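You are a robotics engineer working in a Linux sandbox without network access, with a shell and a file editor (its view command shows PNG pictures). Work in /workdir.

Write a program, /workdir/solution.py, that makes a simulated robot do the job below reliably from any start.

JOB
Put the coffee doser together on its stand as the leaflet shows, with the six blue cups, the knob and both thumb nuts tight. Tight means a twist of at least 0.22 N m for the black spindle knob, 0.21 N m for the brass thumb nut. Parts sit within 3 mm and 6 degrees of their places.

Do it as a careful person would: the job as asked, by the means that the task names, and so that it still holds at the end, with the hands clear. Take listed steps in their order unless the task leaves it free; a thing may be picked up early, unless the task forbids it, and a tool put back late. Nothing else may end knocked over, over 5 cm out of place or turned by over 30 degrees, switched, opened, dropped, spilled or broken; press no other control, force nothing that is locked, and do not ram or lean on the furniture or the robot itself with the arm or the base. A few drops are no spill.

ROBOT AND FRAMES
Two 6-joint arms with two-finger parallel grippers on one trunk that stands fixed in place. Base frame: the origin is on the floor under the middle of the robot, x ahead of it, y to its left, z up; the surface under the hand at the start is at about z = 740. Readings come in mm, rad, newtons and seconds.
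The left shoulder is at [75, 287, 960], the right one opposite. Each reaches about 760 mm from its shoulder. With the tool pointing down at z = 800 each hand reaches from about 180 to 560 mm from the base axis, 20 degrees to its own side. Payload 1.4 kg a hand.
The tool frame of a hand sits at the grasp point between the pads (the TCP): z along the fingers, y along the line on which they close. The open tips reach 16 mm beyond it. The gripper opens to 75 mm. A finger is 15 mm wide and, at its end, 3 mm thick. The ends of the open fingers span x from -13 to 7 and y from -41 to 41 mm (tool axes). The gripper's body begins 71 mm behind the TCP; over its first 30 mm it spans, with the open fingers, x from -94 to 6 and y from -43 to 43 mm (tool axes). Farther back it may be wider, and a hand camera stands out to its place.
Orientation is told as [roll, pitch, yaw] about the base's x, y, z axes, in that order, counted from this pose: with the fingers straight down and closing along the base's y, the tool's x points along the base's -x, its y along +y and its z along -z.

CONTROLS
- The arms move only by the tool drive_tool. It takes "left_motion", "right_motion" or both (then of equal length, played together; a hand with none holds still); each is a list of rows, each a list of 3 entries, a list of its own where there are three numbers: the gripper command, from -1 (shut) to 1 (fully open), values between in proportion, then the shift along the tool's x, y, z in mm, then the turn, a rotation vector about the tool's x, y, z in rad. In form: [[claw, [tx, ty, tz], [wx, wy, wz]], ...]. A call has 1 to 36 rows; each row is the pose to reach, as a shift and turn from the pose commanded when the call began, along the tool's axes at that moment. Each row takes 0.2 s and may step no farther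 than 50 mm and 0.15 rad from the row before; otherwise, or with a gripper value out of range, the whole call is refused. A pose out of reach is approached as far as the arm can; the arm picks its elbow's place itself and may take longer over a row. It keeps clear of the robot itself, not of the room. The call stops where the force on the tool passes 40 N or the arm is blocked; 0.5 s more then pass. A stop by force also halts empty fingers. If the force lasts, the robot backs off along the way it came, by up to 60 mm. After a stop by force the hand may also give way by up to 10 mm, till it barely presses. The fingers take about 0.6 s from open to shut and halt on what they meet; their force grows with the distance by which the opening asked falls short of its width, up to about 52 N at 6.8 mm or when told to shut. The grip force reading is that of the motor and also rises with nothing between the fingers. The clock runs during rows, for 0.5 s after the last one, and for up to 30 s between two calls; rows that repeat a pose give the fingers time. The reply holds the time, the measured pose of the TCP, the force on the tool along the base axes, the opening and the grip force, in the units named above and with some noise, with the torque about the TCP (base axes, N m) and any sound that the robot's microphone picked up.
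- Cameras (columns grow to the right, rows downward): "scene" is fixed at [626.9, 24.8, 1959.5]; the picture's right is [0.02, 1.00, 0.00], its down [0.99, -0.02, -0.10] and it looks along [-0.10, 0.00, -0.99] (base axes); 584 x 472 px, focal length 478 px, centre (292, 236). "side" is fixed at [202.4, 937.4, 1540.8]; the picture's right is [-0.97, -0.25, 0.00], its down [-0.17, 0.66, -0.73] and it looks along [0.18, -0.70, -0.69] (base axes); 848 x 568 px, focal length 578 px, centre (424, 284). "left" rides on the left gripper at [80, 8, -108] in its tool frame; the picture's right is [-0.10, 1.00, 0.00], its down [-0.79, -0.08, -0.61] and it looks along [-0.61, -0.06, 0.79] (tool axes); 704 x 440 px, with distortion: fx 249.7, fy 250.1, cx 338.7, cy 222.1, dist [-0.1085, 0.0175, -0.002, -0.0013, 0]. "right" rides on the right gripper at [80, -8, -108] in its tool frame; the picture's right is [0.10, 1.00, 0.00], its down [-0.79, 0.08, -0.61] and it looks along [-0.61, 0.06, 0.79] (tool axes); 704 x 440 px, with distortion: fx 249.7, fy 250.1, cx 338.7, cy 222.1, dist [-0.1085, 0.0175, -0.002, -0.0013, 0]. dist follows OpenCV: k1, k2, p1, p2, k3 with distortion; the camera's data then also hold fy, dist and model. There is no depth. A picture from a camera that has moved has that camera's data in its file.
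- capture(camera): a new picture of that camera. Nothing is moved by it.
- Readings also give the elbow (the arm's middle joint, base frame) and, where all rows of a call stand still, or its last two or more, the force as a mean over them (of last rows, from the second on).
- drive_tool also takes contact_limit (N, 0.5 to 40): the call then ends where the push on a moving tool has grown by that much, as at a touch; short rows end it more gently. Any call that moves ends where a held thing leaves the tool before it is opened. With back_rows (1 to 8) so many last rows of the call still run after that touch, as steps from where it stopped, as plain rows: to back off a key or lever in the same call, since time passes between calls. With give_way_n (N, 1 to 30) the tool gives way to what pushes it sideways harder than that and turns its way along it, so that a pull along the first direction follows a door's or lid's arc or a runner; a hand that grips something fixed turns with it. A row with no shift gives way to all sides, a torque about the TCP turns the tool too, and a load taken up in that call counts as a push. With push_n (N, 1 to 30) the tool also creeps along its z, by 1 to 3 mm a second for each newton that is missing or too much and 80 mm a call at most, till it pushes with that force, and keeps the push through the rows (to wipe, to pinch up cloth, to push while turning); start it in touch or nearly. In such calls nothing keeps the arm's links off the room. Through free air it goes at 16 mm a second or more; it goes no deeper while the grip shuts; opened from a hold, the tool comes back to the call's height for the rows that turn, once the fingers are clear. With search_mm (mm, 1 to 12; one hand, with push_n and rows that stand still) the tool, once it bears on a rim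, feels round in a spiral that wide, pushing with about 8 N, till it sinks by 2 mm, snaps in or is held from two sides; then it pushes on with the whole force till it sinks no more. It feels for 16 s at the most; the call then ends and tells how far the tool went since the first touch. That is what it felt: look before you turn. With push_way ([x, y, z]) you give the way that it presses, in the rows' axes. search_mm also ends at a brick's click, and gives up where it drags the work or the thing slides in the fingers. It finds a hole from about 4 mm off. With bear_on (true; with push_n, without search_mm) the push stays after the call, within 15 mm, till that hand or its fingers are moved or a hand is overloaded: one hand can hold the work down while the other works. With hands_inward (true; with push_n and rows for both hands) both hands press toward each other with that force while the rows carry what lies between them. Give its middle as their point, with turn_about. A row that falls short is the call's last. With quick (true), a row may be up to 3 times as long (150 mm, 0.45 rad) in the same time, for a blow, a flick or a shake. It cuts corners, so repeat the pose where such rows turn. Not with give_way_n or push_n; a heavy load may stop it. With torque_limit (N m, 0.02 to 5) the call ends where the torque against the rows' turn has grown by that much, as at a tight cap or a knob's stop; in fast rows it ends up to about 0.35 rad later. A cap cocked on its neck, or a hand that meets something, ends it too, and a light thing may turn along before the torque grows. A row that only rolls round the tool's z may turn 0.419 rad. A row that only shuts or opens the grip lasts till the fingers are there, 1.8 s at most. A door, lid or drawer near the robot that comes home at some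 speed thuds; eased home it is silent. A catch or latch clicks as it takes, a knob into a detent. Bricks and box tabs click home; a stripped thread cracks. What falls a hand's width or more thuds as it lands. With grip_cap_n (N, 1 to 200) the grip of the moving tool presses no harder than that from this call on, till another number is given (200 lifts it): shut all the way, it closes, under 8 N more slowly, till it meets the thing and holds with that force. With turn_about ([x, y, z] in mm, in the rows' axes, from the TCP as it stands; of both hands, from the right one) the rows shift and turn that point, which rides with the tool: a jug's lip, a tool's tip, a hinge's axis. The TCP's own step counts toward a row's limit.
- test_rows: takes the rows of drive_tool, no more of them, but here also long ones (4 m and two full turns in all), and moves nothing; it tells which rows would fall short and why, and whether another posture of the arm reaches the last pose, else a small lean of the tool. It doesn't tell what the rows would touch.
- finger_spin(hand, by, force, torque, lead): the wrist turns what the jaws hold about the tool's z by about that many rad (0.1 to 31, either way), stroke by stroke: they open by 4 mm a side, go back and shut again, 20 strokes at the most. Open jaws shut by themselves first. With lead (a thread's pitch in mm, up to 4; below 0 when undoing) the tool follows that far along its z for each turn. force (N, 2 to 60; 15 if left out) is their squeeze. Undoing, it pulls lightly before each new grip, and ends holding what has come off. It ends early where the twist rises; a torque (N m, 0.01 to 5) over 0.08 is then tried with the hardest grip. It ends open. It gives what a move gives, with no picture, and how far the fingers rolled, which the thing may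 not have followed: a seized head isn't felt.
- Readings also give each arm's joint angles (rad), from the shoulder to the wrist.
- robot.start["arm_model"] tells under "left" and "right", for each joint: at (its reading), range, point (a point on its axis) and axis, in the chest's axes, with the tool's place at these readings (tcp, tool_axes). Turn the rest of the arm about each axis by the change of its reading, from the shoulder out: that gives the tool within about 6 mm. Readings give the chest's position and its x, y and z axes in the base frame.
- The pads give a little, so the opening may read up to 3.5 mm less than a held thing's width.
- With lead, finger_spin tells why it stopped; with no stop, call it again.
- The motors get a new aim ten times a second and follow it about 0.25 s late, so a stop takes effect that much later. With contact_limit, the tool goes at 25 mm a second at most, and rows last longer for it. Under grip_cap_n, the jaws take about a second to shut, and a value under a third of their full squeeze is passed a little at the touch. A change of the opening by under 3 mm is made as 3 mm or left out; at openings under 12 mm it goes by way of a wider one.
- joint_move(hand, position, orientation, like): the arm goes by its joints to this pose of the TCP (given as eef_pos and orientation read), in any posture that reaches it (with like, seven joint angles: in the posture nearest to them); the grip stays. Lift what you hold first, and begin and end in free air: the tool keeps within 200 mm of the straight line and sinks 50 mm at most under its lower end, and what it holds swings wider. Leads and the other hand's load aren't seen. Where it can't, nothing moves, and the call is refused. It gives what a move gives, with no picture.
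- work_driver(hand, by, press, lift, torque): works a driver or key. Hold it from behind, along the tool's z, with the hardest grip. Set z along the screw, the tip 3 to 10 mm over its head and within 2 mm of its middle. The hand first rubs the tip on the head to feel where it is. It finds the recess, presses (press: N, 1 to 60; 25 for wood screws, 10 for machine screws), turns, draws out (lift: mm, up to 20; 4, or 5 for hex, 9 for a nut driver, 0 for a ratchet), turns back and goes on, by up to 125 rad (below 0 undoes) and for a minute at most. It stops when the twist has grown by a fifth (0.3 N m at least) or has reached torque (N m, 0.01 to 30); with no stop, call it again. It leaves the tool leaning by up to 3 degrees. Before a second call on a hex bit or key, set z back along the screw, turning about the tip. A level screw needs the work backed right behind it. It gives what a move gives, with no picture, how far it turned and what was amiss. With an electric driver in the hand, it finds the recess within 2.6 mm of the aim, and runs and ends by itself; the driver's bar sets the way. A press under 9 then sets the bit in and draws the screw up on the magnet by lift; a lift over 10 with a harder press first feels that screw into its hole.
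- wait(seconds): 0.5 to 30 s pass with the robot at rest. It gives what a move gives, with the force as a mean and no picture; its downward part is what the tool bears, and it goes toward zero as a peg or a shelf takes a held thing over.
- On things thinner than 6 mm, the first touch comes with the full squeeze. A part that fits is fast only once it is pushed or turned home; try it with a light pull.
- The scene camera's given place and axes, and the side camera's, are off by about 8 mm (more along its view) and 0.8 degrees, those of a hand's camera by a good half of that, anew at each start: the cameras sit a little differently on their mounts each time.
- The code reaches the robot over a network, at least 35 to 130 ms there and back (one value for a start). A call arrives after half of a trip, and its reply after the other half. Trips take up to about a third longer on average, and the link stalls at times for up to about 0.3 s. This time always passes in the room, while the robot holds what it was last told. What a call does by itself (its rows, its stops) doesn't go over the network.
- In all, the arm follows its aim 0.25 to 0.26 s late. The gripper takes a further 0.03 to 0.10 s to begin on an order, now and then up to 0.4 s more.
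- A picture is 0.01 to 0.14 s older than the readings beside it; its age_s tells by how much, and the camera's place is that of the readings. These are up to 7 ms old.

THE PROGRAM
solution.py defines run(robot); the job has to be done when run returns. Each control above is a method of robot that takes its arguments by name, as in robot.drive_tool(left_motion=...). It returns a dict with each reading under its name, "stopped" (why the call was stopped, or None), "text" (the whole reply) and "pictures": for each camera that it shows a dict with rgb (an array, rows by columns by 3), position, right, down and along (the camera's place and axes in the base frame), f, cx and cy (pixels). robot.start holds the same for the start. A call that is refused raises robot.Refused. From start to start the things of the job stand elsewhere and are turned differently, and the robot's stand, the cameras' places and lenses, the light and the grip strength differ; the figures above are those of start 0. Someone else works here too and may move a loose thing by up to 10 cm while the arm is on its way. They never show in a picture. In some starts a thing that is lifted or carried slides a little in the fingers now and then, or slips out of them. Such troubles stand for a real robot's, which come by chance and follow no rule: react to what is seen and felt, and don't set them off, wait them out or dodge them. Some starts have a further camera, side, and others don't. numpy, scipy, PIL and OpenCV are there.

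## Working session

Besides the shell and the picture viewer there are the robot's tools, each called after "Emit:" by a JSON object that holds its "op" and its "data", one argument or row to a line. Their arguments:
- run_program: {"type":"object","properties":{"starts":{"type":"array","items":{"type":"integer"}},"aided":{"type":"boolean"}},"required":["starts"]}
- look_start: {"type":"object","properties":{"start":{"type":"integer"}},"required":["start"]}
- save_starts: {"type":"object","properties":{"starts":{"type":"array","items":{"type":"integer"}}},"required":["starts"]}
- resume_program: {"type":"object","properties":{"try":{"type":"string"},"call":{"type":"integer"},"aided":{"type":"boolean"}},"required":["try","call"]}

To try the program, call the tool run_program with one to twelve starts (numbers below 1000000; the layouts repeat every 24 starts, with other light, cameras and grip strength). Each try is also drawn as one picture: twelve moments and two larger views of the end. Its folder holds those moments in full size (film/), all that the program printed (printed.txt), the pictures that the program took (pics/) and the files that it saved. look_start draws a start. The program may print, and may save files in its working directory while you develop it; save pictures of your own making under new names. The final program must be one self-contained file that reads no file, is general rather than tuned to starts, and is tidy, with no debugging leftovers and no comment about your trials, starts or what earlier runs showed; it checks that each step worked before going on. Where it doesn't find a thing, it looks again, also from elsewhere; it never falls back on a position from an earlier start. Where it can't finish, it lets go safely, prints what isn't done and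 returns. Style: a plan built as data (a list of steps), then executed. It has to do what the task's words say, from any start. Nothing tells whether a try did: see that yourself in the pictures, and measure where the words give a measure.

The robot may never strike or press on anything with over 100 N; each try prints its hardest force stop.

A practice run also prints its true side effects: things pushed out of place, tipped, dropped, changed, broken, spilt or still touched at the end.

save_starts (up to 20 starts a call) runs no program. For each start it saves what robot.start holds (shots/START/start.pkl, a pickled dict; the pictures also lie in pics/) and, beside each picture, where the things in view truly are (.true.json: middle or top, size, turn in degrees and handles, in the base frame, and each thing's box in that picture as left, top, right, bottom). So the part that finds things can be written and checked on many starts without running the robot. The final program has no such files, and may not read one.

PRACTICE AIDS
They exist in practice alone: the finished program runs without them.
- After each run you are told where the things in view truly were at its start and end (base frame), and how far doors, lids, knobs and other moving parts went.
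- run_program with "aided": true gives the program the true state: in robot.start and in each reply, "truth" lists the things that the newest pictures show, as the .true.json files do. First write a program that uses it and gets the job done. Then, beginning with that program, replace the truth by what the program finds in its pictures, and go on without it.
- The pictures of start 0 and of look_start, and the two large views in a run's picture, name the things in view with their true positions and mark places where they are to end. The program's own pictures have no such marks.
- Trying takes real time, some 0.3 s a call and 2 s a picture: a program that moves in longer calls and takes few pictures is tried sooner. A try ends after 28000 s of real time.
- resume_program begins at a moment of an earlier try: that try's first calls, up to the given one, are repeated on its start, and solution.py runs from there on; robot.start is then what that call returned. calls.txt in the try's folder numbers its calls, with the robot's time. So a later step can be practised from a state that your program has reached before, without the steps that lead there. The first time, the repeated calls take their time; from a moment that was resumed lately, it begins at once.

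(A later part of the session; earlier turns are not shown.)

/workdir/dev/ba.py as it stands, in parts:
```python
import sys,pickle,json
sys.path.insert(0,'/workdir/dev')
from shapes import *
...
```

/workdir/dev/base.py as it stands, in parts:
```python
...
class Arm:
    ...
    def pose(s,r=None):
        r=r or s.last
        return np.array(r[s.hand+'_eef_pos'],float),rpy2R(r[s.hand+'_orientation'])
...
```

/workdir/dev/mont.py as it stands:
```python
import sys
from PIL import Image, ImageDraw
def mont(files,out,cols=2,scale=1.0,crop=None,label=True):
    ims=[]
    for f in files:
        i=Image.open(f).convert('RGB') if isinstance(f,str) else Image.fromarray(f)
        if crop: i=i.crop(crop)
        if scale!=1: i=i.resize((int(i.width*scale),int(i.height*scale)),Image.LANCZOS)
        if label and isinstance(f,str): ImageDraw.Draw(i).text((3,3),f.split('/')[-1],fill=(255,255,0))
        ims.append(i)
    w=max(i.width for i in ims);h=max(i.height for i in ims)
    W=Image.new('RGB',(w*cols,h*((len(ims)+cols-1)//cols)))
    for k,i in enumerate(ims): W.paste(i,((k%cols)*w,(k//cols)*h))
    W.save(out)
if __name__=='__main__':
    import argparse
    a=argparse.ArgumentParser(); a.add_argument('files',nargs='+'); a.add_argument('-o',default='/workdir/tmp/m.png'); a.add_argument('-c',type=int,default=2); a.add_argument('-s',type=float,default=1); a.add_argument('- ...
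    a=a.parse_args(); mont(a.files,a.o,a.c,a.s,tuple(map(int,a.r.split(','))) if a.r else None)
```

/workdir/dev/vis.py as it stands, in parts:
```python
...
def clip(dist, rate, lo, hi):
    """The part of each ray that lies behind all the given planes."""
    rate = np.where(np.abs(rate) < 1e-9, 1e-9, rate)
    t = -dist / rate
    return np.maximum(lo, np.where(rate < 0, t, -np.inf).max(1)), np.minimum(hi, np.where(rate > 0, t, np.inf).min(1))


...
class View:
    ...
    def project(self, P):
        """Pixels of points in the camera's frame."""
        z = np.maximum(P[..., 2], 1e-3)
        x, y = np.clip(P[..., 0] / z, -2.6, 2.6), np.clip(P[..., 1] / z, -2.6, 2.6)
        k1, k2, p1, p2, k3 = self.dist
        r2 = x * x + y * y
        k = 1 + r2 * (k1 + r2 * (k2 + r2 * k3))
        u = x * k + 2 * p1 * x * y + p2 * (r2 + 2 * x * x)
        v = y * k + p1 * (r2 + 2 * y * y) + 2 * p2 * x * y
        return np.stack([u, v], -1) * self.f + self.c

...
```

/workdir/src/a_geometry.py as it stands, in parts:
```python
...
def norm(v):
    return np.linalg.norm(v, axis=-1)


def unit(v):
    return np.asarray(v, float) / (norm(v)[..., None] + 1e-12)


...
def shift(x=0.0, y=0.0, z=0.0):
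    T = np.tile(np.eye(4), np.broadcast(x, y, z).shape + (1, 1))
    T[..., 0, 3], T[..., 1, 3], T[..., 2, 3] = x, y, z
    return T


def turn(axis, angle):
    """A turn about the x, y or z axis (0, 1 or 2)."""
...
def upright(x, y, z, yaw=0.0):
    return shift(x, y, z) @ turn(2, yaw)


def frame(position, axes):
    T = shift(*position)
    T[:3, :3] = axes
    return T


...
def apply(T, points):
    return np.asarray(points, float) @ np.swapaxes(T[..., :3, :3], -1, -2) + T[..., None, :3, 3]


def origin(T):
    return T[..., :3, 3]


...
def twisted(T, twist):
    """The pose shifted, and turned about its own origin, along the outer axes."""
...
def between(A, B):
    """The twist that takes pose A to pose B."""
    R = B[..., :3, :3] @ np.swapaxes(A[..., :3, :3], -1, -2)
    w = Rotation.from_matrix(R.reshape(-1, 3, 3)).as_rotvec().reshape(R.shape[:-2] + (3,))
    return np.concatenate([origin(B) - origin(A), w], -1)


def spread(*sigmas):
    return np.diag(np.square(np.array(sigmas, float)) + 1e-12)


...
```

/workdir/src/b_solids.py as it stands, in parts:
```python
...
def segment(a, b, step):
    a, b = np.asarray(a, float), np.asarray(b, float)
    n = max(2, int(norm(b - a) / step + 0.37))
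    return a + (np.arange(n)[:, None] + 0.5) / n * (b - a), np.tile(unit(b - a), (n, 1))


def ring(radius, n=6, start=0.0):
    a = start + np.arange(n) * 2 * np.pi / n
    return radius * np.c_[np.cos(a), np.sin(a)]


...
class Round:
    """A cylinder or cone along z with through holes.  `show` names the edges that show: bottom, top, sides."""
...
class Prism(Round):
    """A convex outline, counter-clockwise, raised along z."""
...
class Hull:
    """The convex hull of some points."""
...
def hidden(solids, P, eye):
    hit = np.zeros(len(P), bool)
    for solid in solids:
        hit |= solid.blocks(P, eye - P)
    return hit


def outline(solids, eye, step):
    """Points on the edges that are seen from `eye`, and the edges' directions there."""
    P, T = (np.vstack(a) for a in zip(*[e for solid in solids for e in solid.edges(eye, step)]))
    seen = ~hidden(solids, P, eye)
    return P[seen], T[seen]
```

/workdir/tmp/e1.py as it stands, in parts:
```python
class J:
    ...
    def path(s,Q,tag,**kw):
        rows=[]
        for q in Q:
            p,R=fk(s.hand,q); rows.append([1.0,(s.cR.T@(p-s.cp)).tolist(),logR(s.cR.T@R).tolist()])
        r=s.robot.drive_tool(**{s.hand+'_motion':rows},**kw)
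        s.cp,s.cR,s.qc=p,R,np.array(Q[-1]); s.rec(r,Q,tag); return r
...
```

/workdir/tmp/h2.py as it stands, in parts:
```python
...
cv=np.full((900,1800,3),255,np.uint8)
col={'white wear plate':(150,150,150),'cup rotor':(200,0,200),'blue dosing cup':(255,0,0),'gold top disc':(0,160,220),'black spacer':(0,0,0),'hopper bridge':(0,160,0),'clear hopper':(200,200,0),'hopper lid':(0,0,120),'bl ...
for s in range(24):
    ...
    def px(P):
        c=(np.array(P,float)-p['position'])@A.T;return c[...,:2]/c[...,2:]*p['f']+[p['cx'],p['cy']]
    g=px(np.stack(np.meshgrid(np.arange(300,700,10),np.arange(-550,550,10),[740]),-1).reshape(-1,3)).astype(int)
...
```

View /workdir/tmp/c.png

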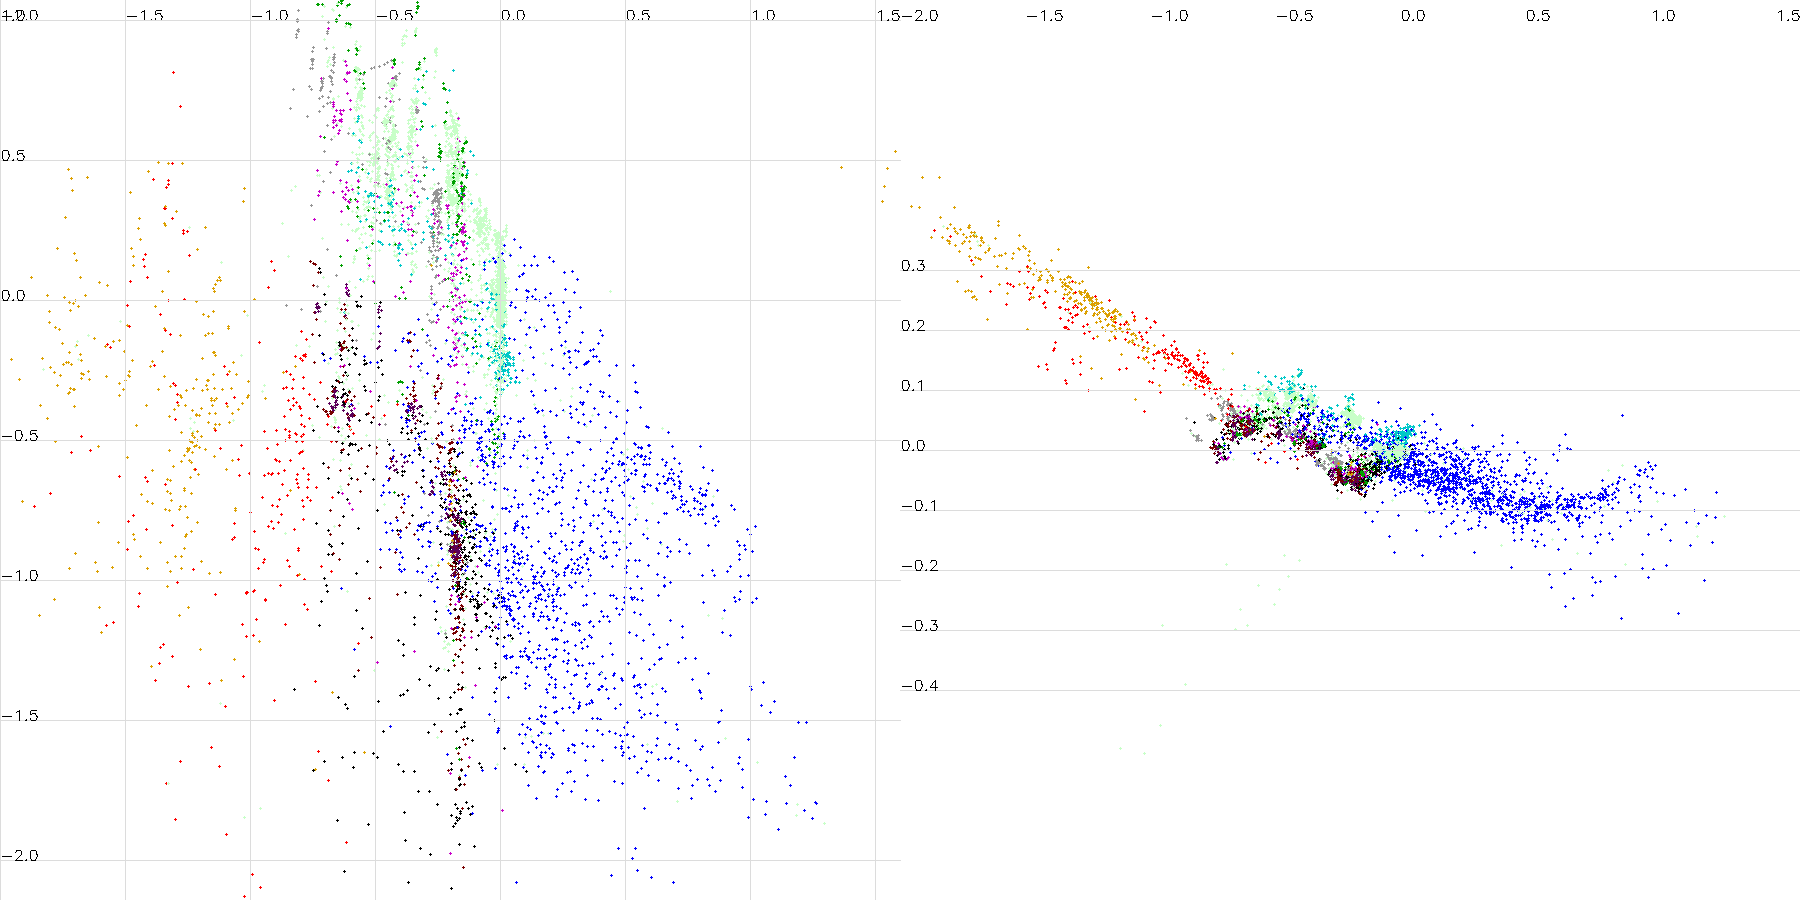

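```bash
cd /workdir; cat > src/c_parts.py <<'E'


# ---------------------------------------------------------------- the things on the table

# period: the turn after which it looks the same (0 if round).  count: how many there are.
Kind = namedtuple('Kind', 'solids colour period count')
POSTS = [(52.0, 97.0), (52.0, -97.0)]
POCKETS = ring(52.0)

KINDS = {
    'stand': Kind([
        Prism(0, 11.6, box(-94.5, 94.5, -129.6, 129.6)),
        Prism(11.0, 12.0, box(-91.5, -79.5, -49.8, 49.8), show='t'),
        Round(11.6, 45.0, 75.9, holes=[Round(0, 45.0, 13.6, at=(-52.4, 0), show='t')]),
        Round(45.0, 51.7, 3.8, at=(0, 60.0), show='ts'),
        *[Round(11.6, 57.6, 10.8, at=post) for post in POSTS],
        *[Round(57.6, 128.0, 3.9, at=post, show='ts') for post in POSTS]], 'grey', 2 * np.pi, 1),
    'spindle': Kind([
        Round(45.0, 65.3, 9.6, show='ts'),
        Prism(65.3, 111.2, ring(9.3), show='ts'),
        Round(111.2, 129.2, 4.8, show='ts')], 'grey', np.pi / 3, 0),
    'leaflet': Kind([Prism(-188.0, 188.0, [(0, 0), (150.0, 0), (149.0, 262.0), (0, 5.0)])], 'white', 2 * np.pi, 1),
    'plate': Kind([
        Round(0, 9.8, 78.0, holes=[Round(0, 9.8, 13.6, at=(-52.4, 0), show='bt'),
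                                   Round(0, 9.8, 4.1, at=(0, 60.0), show='t')]),
        Round(9.8, 22.0, 13.0, holes=[Round(0, 22.0, 9.7, show='t')])], 'white', 2 * np.pi, 1),
    'disc': Kind([
        Round(0, 6.7, 74.0, holes=[Round(0, 6.7, 15.2, at=pocket, show='bt') for pocket in POCKETS]),
        Round(6.7, 24.0, 15.7, holes=[Prism(0, 24.0, ring(9.1), show='t')])], 'gold', np.pi / 3, 1),
    'rotor': Kind([
        Round(0, 7.7, 74.0, holes=[Round(0, 7.7, 15.3, at=pocket, show='bt') for pocket in POCKETS]),
        Round(7.7, 36.0, 18.9, holes=[Prism(0, 36.0, ring(9.2), show='t')])], 'grey', np.pi / 3, 1),
    'bridge': Kind([
        Prism(0, 12.0, [(-109.0, -23.1), (109.0, -23.1), (114.0, -18.1), (114.0, 18.1), (109.0, 23.1), (-109.0, 23.1),
                        (-114.0, 18.1), (-114.0, -18.1)], show='bt',
              holes=[Round(0, 12.0, 14.9, show='bt'), Round(0, 12.0, 4.4, at=(97.0, 0), show='t'),
                     Round(0, 12.0, 4.4, at=(-97.0, 0), show='t')])], 'grey', np.pi, 1),
    'lid': Kind([
        Round(0, 7.0, 35.0, show='bs'),
        Round(7.0, 10.0, 41.5),
        Round(10.0, 18.3, 6.0, show=''),
        Round(18.3, 31.0, 11.2)], 'black', 0, 1),
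    'holder': Kind([
        Prism(0, 3.0, box(-24.0, 24.0, -46.0, 46.0), show='t'),
        Prism(3.0, 19.0, box(-24.5, 24.5, -24.5, 24.5), holes=[Round(0, 19.0, 15.0, show='t')], show='bt')],
        'grey', np.pi, 1),
    'cup': Kind([
        Round(0, 8.0, 14.3, show='bs'),
        Round(8.0, 36.0, 16.4),
        Round(36.0, 44.0, 14.3, holes=[Round(0, 44.0, 11.8, show='t')], show='ts')], 'blue', 0, 6),
    'red cup': Kind([
        Round(0, 8.0, 14.3, show='bs'),
        Round(8.0, 24.0, 16.4),
        Round(24.0, 32.0, 14.3, holes=[Round(0, 32.0, 11.8, show='t')], show='ts')], 'red', 0, 2),
    'knob': Kind([
        Round(0, 8.5, 10.0, show='bs'),
        Round(8.5, 21.5, 19.5)], 'black', 0, 1),
    'nut': Kind([
        Round(0, 5.6, 9.0, show='bs'),
        Round(5.6, 15.0, 13.8, holes=[Round(0, 15.0, 4.1, show='t')])], 'gold', 0, 2),
    'spacer': Kind([Round(0, 45.0, 10.6, holes=[Round(0, 45.0, 4.2, show='t')])], 'black', 0, 2),
    'hopper': Kind([
        Round(0, 13.0, 13.5, show='bs'),
        Round(13.0, 31.0, 18.6, show='bs'),
        Round(31.0, 63.4, 18.6, 40.2, show='s'),
        Round(63.4, 84.0, 40.2)], 'clear', 0, 1),
}


class Thing:
    """Something on the table.  Its state is fixed, loose, held or placed."""

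    def __init__(self, name, pose, state='loose'):
        self.name, self.kind, self.pose, self.state = name, KINDS[name], pose, state
        self.solids = self.kind.solids
        self.low, self.high = min(s.z0 for s in self.solids), max(s.z1 for s in self.solids)
        self.reach = max(s.reach for s in self.solids)
        self.size = np.hypot(self.reach, (self.high - self.low) / 2)

    def middle(self):
        return apply(self.pose, [[0, 0, (self.low + self.high) / 2]])[0]

    def local(self, points):
        return apply(inv(self.pose), points)

    def distance(self, points):
        P = self.local(points)
        return np.min([solid.distance(P) for solid in self.solids], 0)

    def hides(self, points, eye):
        to_middle = self.middle() - eye
        near = norm(np.cross(unit(points - eye), to_middle)) < self.size
        hit = np.zeros(len(points), bool)
        if near.any() and self.kind.colour != 'clear':
            hit[near] = hidden(self.solids, self.local(points[near]), self.local([eye])[0])
        return hit


# ---------------------------------------------------------------- the gripper, in its tool frame

# A finger's corners as x, distance from its inner face, and z.
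TIP, KNEE, HEEL = (6.37, 1.91, 13.02), (7.23, 6.25, -14.65), (7.88, 20.58, -50.61)
PAD_BACK, PAD_FRONT, BLADE = (4.71, 0, 14.89), (-7.86, 0, 14.4), (-44.28, 0, -39.81)
FINGER = [Hull([TIP, KNEE, PAD_BACK, PAD_FRONT, (-7.9, 2, 13), (7.2, 0, -14.65), (-27.4, 0, -14.65), (-27.4, 5, -14.65)]),
          Hull([KNEE, HEEL, BLADE, (7.2, 0, -14.65), (-27.4, 0, -14.65), (-27.4, 5, -14.65), (-44.3, 10, -39.8)]
               + [(x, y, -71) for x in (7.9, -60) for y in (0, 20.6)])]
BODY = [Hull(list(product((-94, 8), (-45, 45), (-101, -66)))), Hull(list(product((-80, -8), (-36, 36), (-175, -101))))]
CAMERA = np.array([[-0.0972, -0.7869, -0.6094, 80], [0.9953, -0.0771, -0.0592, 8], [-0.0004, -0.6123, 0.7906, -108],
                   [0, 0, 0, 1]])


def finger_frames(gap):
    return [shift(y=side * gap / 2) @ np.diag([1, side, 1, 1]) for side in (1.0, -1.0)]


def nominal_mount(side):
    T = np.diag([1, side, 1, 1]) @ CAMERA @ np.diag([side, 1, 1, 1])
    return frame(origin(T), Rotation.from_matrix(T[:3, :3]).as_matrix())
E
cat > src/d_vision.py <<'E'


# ---------------------------------------------------------------- pictures

def ramp(value, start, end):
    return np.clip((value - start) / (end - start), 0, 1)


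class View:
    """A picture with its lens, its pose and whatever of the robot's hand stands in its way."""

    def __init__(self, picture):
        self.rgb = np.asarray(picture['rgb'], np.float32)
        self.height, self.width = self.rgb.shape[:2]
        self.focus = np.array([picture['f'], picture.get('fy', picture['f'])], float)
        self.centre = np.array([picture['cx'], picture['cy']], float)
        self.lens = np.array(picture.get('dist', np.zeros(5)), float)
        axes = np.array([picture['right'], picture['down'], picture['along']], float).T
        self.pose = frame(picture['position'], Rotation.from_matrix(axes).as_matrix())
        self.smooth = cv2.GaussianBlur(self.rgb, (0, 0), 0.7)
        self.gx = cv2.Sobel(self.smooth, cv2.CV_32F, 1, 0, scale=1 / 8)
        self.gy = cv2.Sobel(self.smooth, cv2.CV_32F, 0, 1, scale=1 / 8)
        self.noise = max(float(np.median(np.sqrt((self.gx[::3, ::3] ** 2).mean(2)))), 0.25)
        self.mount = self.gap = self.table_colour = self.edge_maps = self.colour_maps = None

    def project(self, P):
        """Pixels of points in the camera's frame."""
        z = np.maximum(P[..., 2], 1e-3)
        x, y = np.clip(P[..., 0] / z, -2.6, 2.6), np.clip(P[..., 1] / z, -2.6, 2.6)
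        k1, k2, p1, p2, k3 = self.lens
        r2 = x * x + y * y
        k = 1 + r2 * (k1 + r2 * (k2 + r2 * k3))
        u, v = x * k + 2 * p1 * x * y + p2 * (r2 + 2 * x * x), y * k + p1 * (r2 + 2 * y * y) + 2 * p2 * x * y
        return np.stack([u, v], -1) * self.focus + self.centre

    def pixels(self, points):
        return self.project(apply(inv(self.pose), points))

    def inside(self, uv, border=4):
        return ((uv > border) & (uv < np.array([self.width, self.height]) - border)).all(-1)

    def normals(self, points, directions):
        t = unit(self.pixels(points + 0.05 * directions) - self.pixels(points))
        return np.stack([-t[..., 1], t[..., 0]], -1)

    def sees(self, points, things=()):
        """Which points lie in the picture and behind neither the hand nor one of the things."""
        seen, eye = self.inside(self.pixels(points)), origin(self.pose)
        if self.mount is not None:
            P, lens = apply(self.mount @ inv(self.pose), points), origin(self.mount)
            seen &= (P[:, 2] - lens[2]) > 0.47 * (lens[0] - P[:, 0])
            for finger in finger_frames(self.gap):
                seen[seen] = ~hidden(FINGER, apply(inv(finger), P[seen]), apply(inv(finger), [lens])[0])
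        for thing in things:
            seen[seen] = ~thing.hides(points[seen], eye)
        return seen

    def sample(self, image, uv):
        uv = np.atleast_3d(uv).astype(np.float32)
        return cv2.remap(image, uv[..., 0], uv[..., 1], cv2.INTER_LINEAR, borderMode=cv2.BORDER_REPLICATE)

    def match(self, uv, normals, blur):
        """How far along its normal each point lies from the nearest clear edge, and how sure that is."""
        offsets = np.arange(-np.ceil(2.5 * blur), np.ceil(2.5 * blur) + 0.1, 0.5)
        nx, ny = normals[:, None, :1], normals[:, None, 1:]
        at, tangent = uv[:, None] + offsets[:, None] * normals[:, None], np.concatenate([-ny, nx], -1)
        gx, gy = (np.mean([self.sample(g, at + s * tangent) for s in (-1.3, 0, 1.3)], 0) for g in (self.gx, self.gy))
        across, along = (np.sqrt((g ** 2).mean(2)) for g in (gx * nx + gy * ny, gy * nx - gx * ny))
        before, here, after = across[:, :-2], across[:, 1:-1], across[:, 2:]
        where = offsets[1:-1] + np.clip((before - after) / np.minimum(4 * (before - 2 * here + after), -1e-9), -0.25, 0.25)
        strength = np.maximum(across - along, 0)[:, 1:-1]
        weight = (here >= before) * (here > after) * (strength / (strength + 6 * self.noise)) ** 2
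        weight = weight * np.exp(-0.5 * (where / blur) ** 2)
        total = weight.sum(1)
        return (weight * where).sum(1) / (total + 1e-9), total / (total + 0.12)

    def edge_score(self, uv, normals):
        """How much more edge than usual runs across each normal."""
        if self.edge_maps is None:
            maps = []
            for c, s in ring(1, 16)[:8].tolist():
                across, along = (np.sqrt((g ** 2).mean(2)) for g in (self.gx * c + self.gy * s, self.gy * c - self.gx * s))
                strength = np.maximum(across - along, 0)
                strength = cv2.GaussianBlur(strength / (strength + 5 * self.noise), (0, 0), 1.0)
                maps.append(strength - cv2.blur(strength, (15, 15)))
            self.edge_maps = np.array(maps) * 4
        way = np.round(np.arctan2(normals[..., 1], normals[..., 0]) * 8 / np.pi).astype(int) % 8
        return self.edge_maps[(way, *self.index(uv))]

    def index(self, uv):
        uv = (uv + 0.5).astype(int)
        return np.clip(uv[..., 1], 0, self.height - 1), np.clip(uv[..., 0], 0, self.width - 1)

    def measure_table(self, things=()):
        points = np.array(list(product(range(280, 700, 12), range(-560, 560, 12), [TABLE])))
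        return np.median(self.smooth[self.index(self.pixels(points[self.sees(points, things)]))], 0)

    def colour_score(self, colour, uv):
        """How much each pixel looks like that colour; all are told by their difference from the table's."""
        if self.colour_maps is None:
            r, g, b = np.moveaxis(np.log((self.smooth + 6) / (self.table_colour + 6)), 2, 0)
            light, blue, green = (r + g + b) / 3, b - r, g - (r + b) / 2
            plain = ramp(blue, -0.55, -0.4) * ramp(blue, 0.25, 0.1)
            grey = plain * ramp(blue, -0.05, -0.12)
            table = ramp(blue, -0.16, -0.08) * ramp(blue, 0.25, 0.12) * ramp(light, -0.9, -0.6)
            self.colour_maps = dict(
                blue=ramp(blue, 0.1, 0.35), gold=ramp(blue, -0.3, -0.55) * ramp(green, -0.08, 0.02),
                red=ramp(blue, -0.25, -0.5) * ramp(green, -0.08, -0.2), black=plain * ramp(light, -0.25, -0.55),
                white=grey * ramp(light, -0.15, 0.15), grey=grey * ramp(light, -1.0, -0.6), table=table,
                clear=plain * ramp(light, -0.8, -0.5))
        return self.colour_maps[colour][self.index(uv)]


# ---------------------------------------------------------------- fitting models to a picture

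def visible_edges(view, thing, things):
    """Points and directions, in the thing's own frame, of those of its edges that the picture should show."""
    eye = origin(view.pose)
    step = max(1.2, 3 * norm(thing.middle() - eye) / view.focus[0])
    P, T = outline(thing.solids, thing.local([eye])[0], step)
    seen = view.sees(apply(thing.pose, P), [other for other in things if other is not thing])
    return P[seen], T[seen]


def adjust(view, things, doubts, camera_doubt, blurs=(3, 2, 1.5, 1, 1), others=()):
    """Moves the camera and the things, each as far as its covariance allows, so that their edges meet the picture's.

    Things with no covariance in `doubts` stay, a held thing goes with the camera, and `others` only hide things.
    Returns the share of each thing's edges that was found, and what the picture tells of the camera's pose.
    """
    free = [thing for thing in things if thing in doubts]
    prior = [np.linalg.inv(c) for c in [camera_doubt] + [doubts[thing] for thing in free]]
    moved, support = np.zeros(6 * len(prior)), {}
    H = np.zeros((len(moved), len(moved)))
    for i, blur in enumerate(blurs):
        if i in (0, len(blurs) - 2):
            edges = {thing: visible_edges(view, thing, [*things, *others]) for thing in things}
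        H, b = np.zeros_like(H), np.zeros_like(moved)
        for k, weight in enumerate(prior):
            H[6 * k:6 * k + 6, 6 * k:6 * k + 6], b[6 * k:6 * k + 6] = weight, -weight @ moved[6 * k:6 * k + 6]
        for thing, (P, T) in edges.items():
            if len(P) < 8:
                continue
            W = apply(thing.pose, P)
            uv, normals = view.pixels(W), view.normals(W, T @ thing.pose[:3, :3].T)
            offset, sure = view.match(uv, normals, blur)
            support[thing] = sure.mean()
            g = np.stack([((view.pixels(W + step) - uv) * normals).sum(1) / 0.01 for step in 0.01 * np.eye(3)], 1)
            J = np.zeros((len(P), len(moved)))
            if thing.state != 'held':
                J[:, :6] = -np.c_[g, np.cross(W - origin(view.pose), g)]
            if thing in doubts:
                k = 6 + 6 * free.index(thing)
                J[:, k:k + 6] = np.c_[g, np.cross(W - origin(thing.pose), g)]
            H += 0.4 * (J.T * sure) @ J
            b += 0.4 * (J.T * sure) @ offset
        step = np.linalg.solve(H, b) * (1.4 if blur > 1.5 else 1.0)
        moved += step
        for k, thing in enumerate(free):
            thing.pose = twisted(thing.pose, step[6 + 6 * k:12 + 6 * k])
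        before, view.pose = view.pose, twisted(view.pose, step[:6])
        for thing in things:
            if thing.state == 'held':
                thing.pose = view.pose @ inv(before) @ thing.pose
    return support, np.linalg.inv(np.linalg.inv(H)[:6, :6]) - prior[0]


def lock_on(view, things, doubt):
    """Searches the camera poses within a wide covariance for the one that best explains the things' edges."""
    edges = [(thing, *visible_edges(view, thing, things)) for thing in things]
    W = np.vstack([apply(thing.pose, P) for thing, P, _ in edges])
    T = np.vstack([T @ thing.pose[:3, :3].T for thing, _, T in edges])
    W, T = W[::len(W) // 300 + 1], T[::len(W) // 300 + 1]
    normals, random = view.normals(W, T), np.random.default_rng(0)
    scatter, best = np.linalg.cholesky(doubt), np.zeros((1, 6))
    for count, scale in ((5000, 1.1), (60, 0.35), (60, 0.2), (40, 0.1), (40, 0.05)):
        tries = np.vstack([best, (best[:, None] + scale * random.normal(size=(len(best), count, 6)) @ scatter.T).reshape(-1, 6)])
        uv = view.project(apply(inv(twisted(view.pose, tries)), W))
        best = tries[np.argsort(-(view.edge_score(uv, normals) * view.inside(uv)).sum(1))[:25]]
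    view.pose = twisted(view.pose, best[0])


def find_mount(view, mount):
    """Where the hand's camera sits, from the outline of the open fingers in its picture."""
    lines = [segment(a, b, 1.8) for a, b in ((TIP, KNEE), (KNEE, HEEL), (PAD_FRONT, PAD_BACK), (BLADE, PAD_FRONT))]
    P, T = (np.vstack(a) for a in zip(*lines))
    fingers = finger_frames(view.gap)
    W, T = np.vstack([apply(f, P) for f in fingers]), np.vstack([T @ f[:3, :3].T for f in fingers])
    view.pose = mount
    normals = view.normals(W, T)
    inward = np.repeat([view.pixels(apply(f, [(-5, 7, -30)]))[0] for f in fingers], len(P), 0) - view.pixels(W)
    inward = normals * np.sign((inward * normals).sum(1, keepdims=True))
    shifts = np.array(list(product(np.arange(-12, 12.1, 1.5), repeat=3)))
    uv, light = view.pixels(W - shifts[:, None]), np.log(view.smooth.mean(2) + 14)
    contrast = np.clip(view.sample(light, uv - 2 * inward) - view.sample(light, uv + 2 * inward), -0.3, 0.5).mean(1)
    view.pose = shift(*shifts[contrast.argmax()]) @ mount
    prior = np.linalg.inv(spread(4, 4, 4, 0.007, 0.007, 0.007))
    for blur in (3, 2, 2, 1.5, 1, 1, 1):
        uv = view.pixels(W)
        offset, sure = view.match(uv, normals, blur)
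        moved = view.project(apply(inv(twisted(view.pose, 1e-4 * np.eye(6))), W))
        J = ((moved - uv) * normals).sum(2) / 1e-4
        step = np.linalg.solve((J * sure) @ J.T + prior, (J * sure) @ offset + prior @ between(view.pose, mount))
        view.pose = twisted(view.pose, step)
    return view.pose


# ---------------------------------------------------------------- searching for things

def template(view, thing):
    """The thing's edges, and points inside and just outside its silhouette, along the outer axes."""
    eye, middle = origin(view.pose), thing.middle()
    pixel = norm(middle - eye) / view.focus[0]
    P, T = outline(thing.solids, thing.local([eye])[0], max(2.5 * pixel, thing.size / 7))
    u = unit(np.cross(middle - eye, [0.6, 0.8, 0.01]))
    v = unit(np.cross(middle - eye, u))
    grid = np.linspace(-1, 1, 21) * (1.15 * thing.size + 4 * pixel)
    plane = (middle + grid[:, None, None] * u + grid[:, None] * v).reshape(-1, 3)
    covered = hidden(thing.solids, thing.local(2 * plane - eye), thing.local([eye])[0]).reshape(21, 21).astype(np.uint8)
    grown = [cv2.dilate(covered, np.ones((n, n), np.uint8)).ravel() > 0 for n in (3, 5)]
    inner, outer = plane[covered.ravel() > 0], plane[grown[1] & ~grown[0]]
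    return apply(thing.pose, P), T @ thing.pose[:3, :3].T, inner[::len(inner) // 50 + 1], outer[::len(outer) // 40 + 1]


def likeness(view, thing, shifts, things=None):
    """How well the picture shows the thing at each of these shifts from its pose; hidden points don't count."""
    edges, directions, inner, outer = template(view, thing)
    means, shares = [], []
    for points, colour in ((edges, None), (inner, thing.kind.colour), (outer, 'table')):
        W = points + shifts[:, None]
        uv = view.pixels(W)
        if things is None:
            seen = view.inside(uv)
        else:
            seen = view.sees(W.reshape(-1, 3), things).reshape(W.shape[:2])
        value = view.colour_score(colour, uv) if colour else view.edge_score(uv, view.normals(edges, directions))
        means.append((value * seen).sum(1) / np.maximum(seen.sum(1), 0.4 * len(points) + 1))
    return means[0] + means[1] * (0.6 + 0.4 * means[2])


def collides(thing, things):
    points = apply(thing.pose, outline(thing.solids, UP * 1e4, 8.0)[0])
    return any(norm(other.middle() - thing.middle()) < other.size + thing.size and other.distance(points).min() < -5
               for other in things) or any(other.name == thing.name and norm(other.middle() - thing.middle()) < 15
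                                           for other in things)


def search(view, name, rest, spots, yaws, things, count=1):
    """The best places for such a thing among the spots on the table, as (score, thing), best first.

    `rest` is its pose at the table's origin, and `things` are those that are known to be there."""
    probe, found = Thing(name, rest), []
    spots = np.c_[spots, np.zeros(len(spots))]
    spots = spots[view.inside(view.pixels(spots + probe.middle()), -20)]
    if len(spots) == 0:
        return []
    hints = spots[:, None] + apply(rest, outline(probe.solids, UP * 1e4, probe.size / 2)[0][::4] * [0.7, 0.7, 1])
    spots = spots[view.colour_score(probe.kind.colour, view.pixels(hints)).mean(1) > 0.3]
    cell = norm(spots.mean(0) + probe.middle() - origin(view.pose)) / 6 if len(spots) else 1
    cells = np.unique(np.round(spots / cell), axis=0, return_inverse=True)[1].ravel()
    for k, yaw in product(np.unique(cells), yaws):
        group = spots[cells == k]
        probe.pose = upright(*group.mean(0), yaw) @ rest
        scores = likeness(view, probe, group - group.mean(0))
        found += [(scores[i], group[i], yaw) for i in np.argsort(-scores)[:40]]
    tried, results = [], []
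    for _, spot, yaw in sorted(found, key=lambda f: -f[0]):
        if len(tried) == 2 * count + 5:
            break
        probe = Thing(name, upright(*spot, yaw) @ rest)
        if all(norm(spot - other) > 0.6 * min(probe.size, 40) for other in tried) and not collides(probe, things):
            tried.append(spot)
            results.append((polish(view, probe, things, len(yaws) == 1), probe))
    best = []
    for score, probe in sorted(results, key=lambda r: -r[0]):
        if not collides(probe, things + [other for _, other in best]):
            best.append((score, probe))
    return best[:count]


def polish(view, thing, things, spin):
    """Fits a thing that lies on the table to the picture, after trying all of its turns if `spin`; gives its score."""
    if spin and thing.name in ('plate', 'rotor', 'disc'):
        poses, scores = thing.pose @ turn(2, np.arange(0, thing.kind.period, 5 * DEG)), []
        adjust(view, [thing], {thing: ON_TABLE}, STILL, (2, 1.5), things)
        poses[:, :3, 3] = origin(thing.pose)
        for thing.pose in poses:
            scores.append(likeness(view, thing, np.zeros((1, 3)))[0])
        thing.pose = poses[np.argmax(scores)]
    adjust(view, [thing], {thing: ON_TABLE}, STILL, (2, 1.5, 1, 1), things)
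    return likeness(view, thing, np.zeros((1, 3)), things)[0]


def grid(x0, x1, y0, y1, step):
    return np.array(list(product(np.arange(x0, x1 + 0.1, step), np.arange(y0, y1 + 0.1, step))))


STILL = spread(0, 0, 0, 0, 0, 0)
ON_TABLE = spread(4, 4, 0, 0, 0, 0.08)
E
cat > dev/lib.py <<'E'
import glob,sys,pickle,json,time
sys.path.insert(0,'/workdir/dev')
for _f in sorted(glob.glob('/workdir/src/*.py')): exec(compile(open(_f).read(),_f,'exec'))
from mont import mont
np.set_printoptions(precision=2,suppress=True,linewidth=190)
NAMES={'white wear plate':'plate','cup rotor':'rotor','blue dosing cup':'cup','gold top disc':'disc','black spacer':'spacer','hopper bridge':'bridge','clear hopper':'hopper','hopper lid':'lid','black spindle knob':'knob','brass thumb nut':'nut'}
def truth(s):
    seen={}
    for f in glob.glob(f'/workdir/shots/{s%24}/pics/*.true.json'):
        for t in json.load(open(f))['things']: seen[(t['name'],tuple(t['centre']))]=t
    return [(NAMES[n],np.array(c),t['yaw']) for (n,c),t in seen.items()]
def draw(view,things,scale=1.5,crop=None,label=False,gamma=0.7):
    im=(255*(view.rgb/255.)**gamma).astype(np.uint8)
    im=cv2.resize(im,None,fx=scale,fy=scale,interpolation=cv2.INTER_CUBIC)
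    for t in things:
        P,_=visible_edges(view,t,things)
        if not len(P): continue
        uv=np.round((view.pixels(apply(t.pose,P))+.5)*scale-.5).astype(int)
        col=(255,0,255) if t.state=='held' else (255,255,0)
        for u,v in uv: im[v:v+(2 if scale>=2.5 else 1),u:u+2]=col
        if label: cv2.putText(im,t.name,tuple(int(a) for a in uv.max(0)),0,.4,(255,0,0))
    if crop: im=im[int(crop[1]*scale):int(crop[3]*scale),int(crop[0]*scale):int(crop[2]*scale)]
    return np.ascontiguousarray(im)
E
cat > tmp/d1.py <<'E'
import sys;sys.path.insert(0,'/workdir/dev')
from lib import *
ims=[]
for s in map(int,sys.argv[1:]):
    t0=time.time()
    v=View(pickle.load(open(f'shots/{s}/start.pkl','rb'))['pictures']['scene']);v.table_colour=v.measure_table()
    things=[];out=''
    for name,kind in KINDS.items():
        if not kind.count: continue
        rest=shift(z=TABLE)@(turn(0,np.pi/2) if name=='leaflet' else np.eye(4))
        yaws=np.arange(0,np.pi,6*DEG) if name=='bridge' else [0]
        t1=time.time()
        r=search(v,name,rest,grid(160,860,-620,680,7 if name in('bridge',) else 4),yaws,things,kind.count+1)
        out+=' %s '%name+','.join('%.2f'%a for a,_ in r)+'(%.1fs)'%(time.time()-t1)
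        things+=[t for a,t in r[:kind.count]]
    print(s,out,time.time()-t0);ims.append(draw(v,things,1.6,label=True))
mont(ims,'tmp/m.png',2)
E
python3 tmp/d1.py 0 1 4 5
```

```text
0  stand 1.94,1.19(1.5s) leaflet 1.98,1.72(0.2s) plate 2.55,1.83(1.6s) disc 2.55,1.31(1.0s) rotor 2.66,1.35(1.5s) bridge 2.78,1.28(4.4s) lid 2.34,1.25(0.3s) holder 2.28,1.20(0.4s) cup 2.76,2.71,2.68,2.61,2.58,2.45,1.15(0.2s) red cup 2.67,2.42,0.61(0.2s) knob 2.83,1.89(0.2s) nut 2.45,2.42,1.08(0.2s) spacer 2.53,2.47,2.02(0.2s) hopper 2.28,1.78(0.8s) 12.722818374633789
1  stand 1.78,1.07(1.2s) leaflet 1.73,1.72(0.2s) plate 2.51,1.66(1.5s) disc 2.61,1.21(0.8s) rotor 2.64,1.41(1.4s) bridge 2.52,1.47(4.1s) lid 2.33,1.35(0.2s) holder 2.17,1.20(0.4s) cup 2.69,2.63,2.61,2.59,2.48,2.35,1.30(0.3s) red cup 2.71,2.66,0.49(0.2s) knob 2.69,1.77(0.2s) nut 2.43,2.42,1.36(0.2s) spacer 2.61,2.60,2.14(0.2s) hopper 1.95,1.69(0.7s) 11.666943073272705
4  stand 2.06,1.24(1.1s) leaflet 1.45,1.32(0.2s) plate 2.55,1.23(1.3s) disc 2.47,1.07(0.9s) rotor 2.31,1.58(1.4s) bridge 2.85,1.49(4.7s) lid 2.19,1.29(0.3s) holder 1.64,1.20(0.4s) cup 2.61,2.59,2.53,2.51,2.51,2.47,1.42(0.2s) red cup 2.56,2.43,0.66(0.2s) knob 2.63,1.86(0.2s) nut 2.44,2.32,1.13(0.2s) spacer 2.74,2.48,1.92(0.3s) hopper 2.04,1.89(0.7s) 12.14255666732788
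5  stand 2.00,1.15(1.3s) leaflet 1.20,1.15(0.2s) plate 2.65,1.73(1.6s) disc 2.54,1.19(0.7s) rotor 2.67,1.40(1.4s) bridge 2.85,1.24(5.6s) lid 2.32,1.23(0.3s) holder 1.58,1.26(0.5s) cup 2.66,2.64,2.64,2.56,2.51,2.44,1.20(0.3s) red cup 2.67,2.49,0.64(0.2s) knob 2.60,1.81(0.3s) nut 2.56,2.49,1.12(0.2s) spacer 2.85,2.66,2.21(0.3s) hopper 1.94,1.75(0.8s) 13.864285707473755
```

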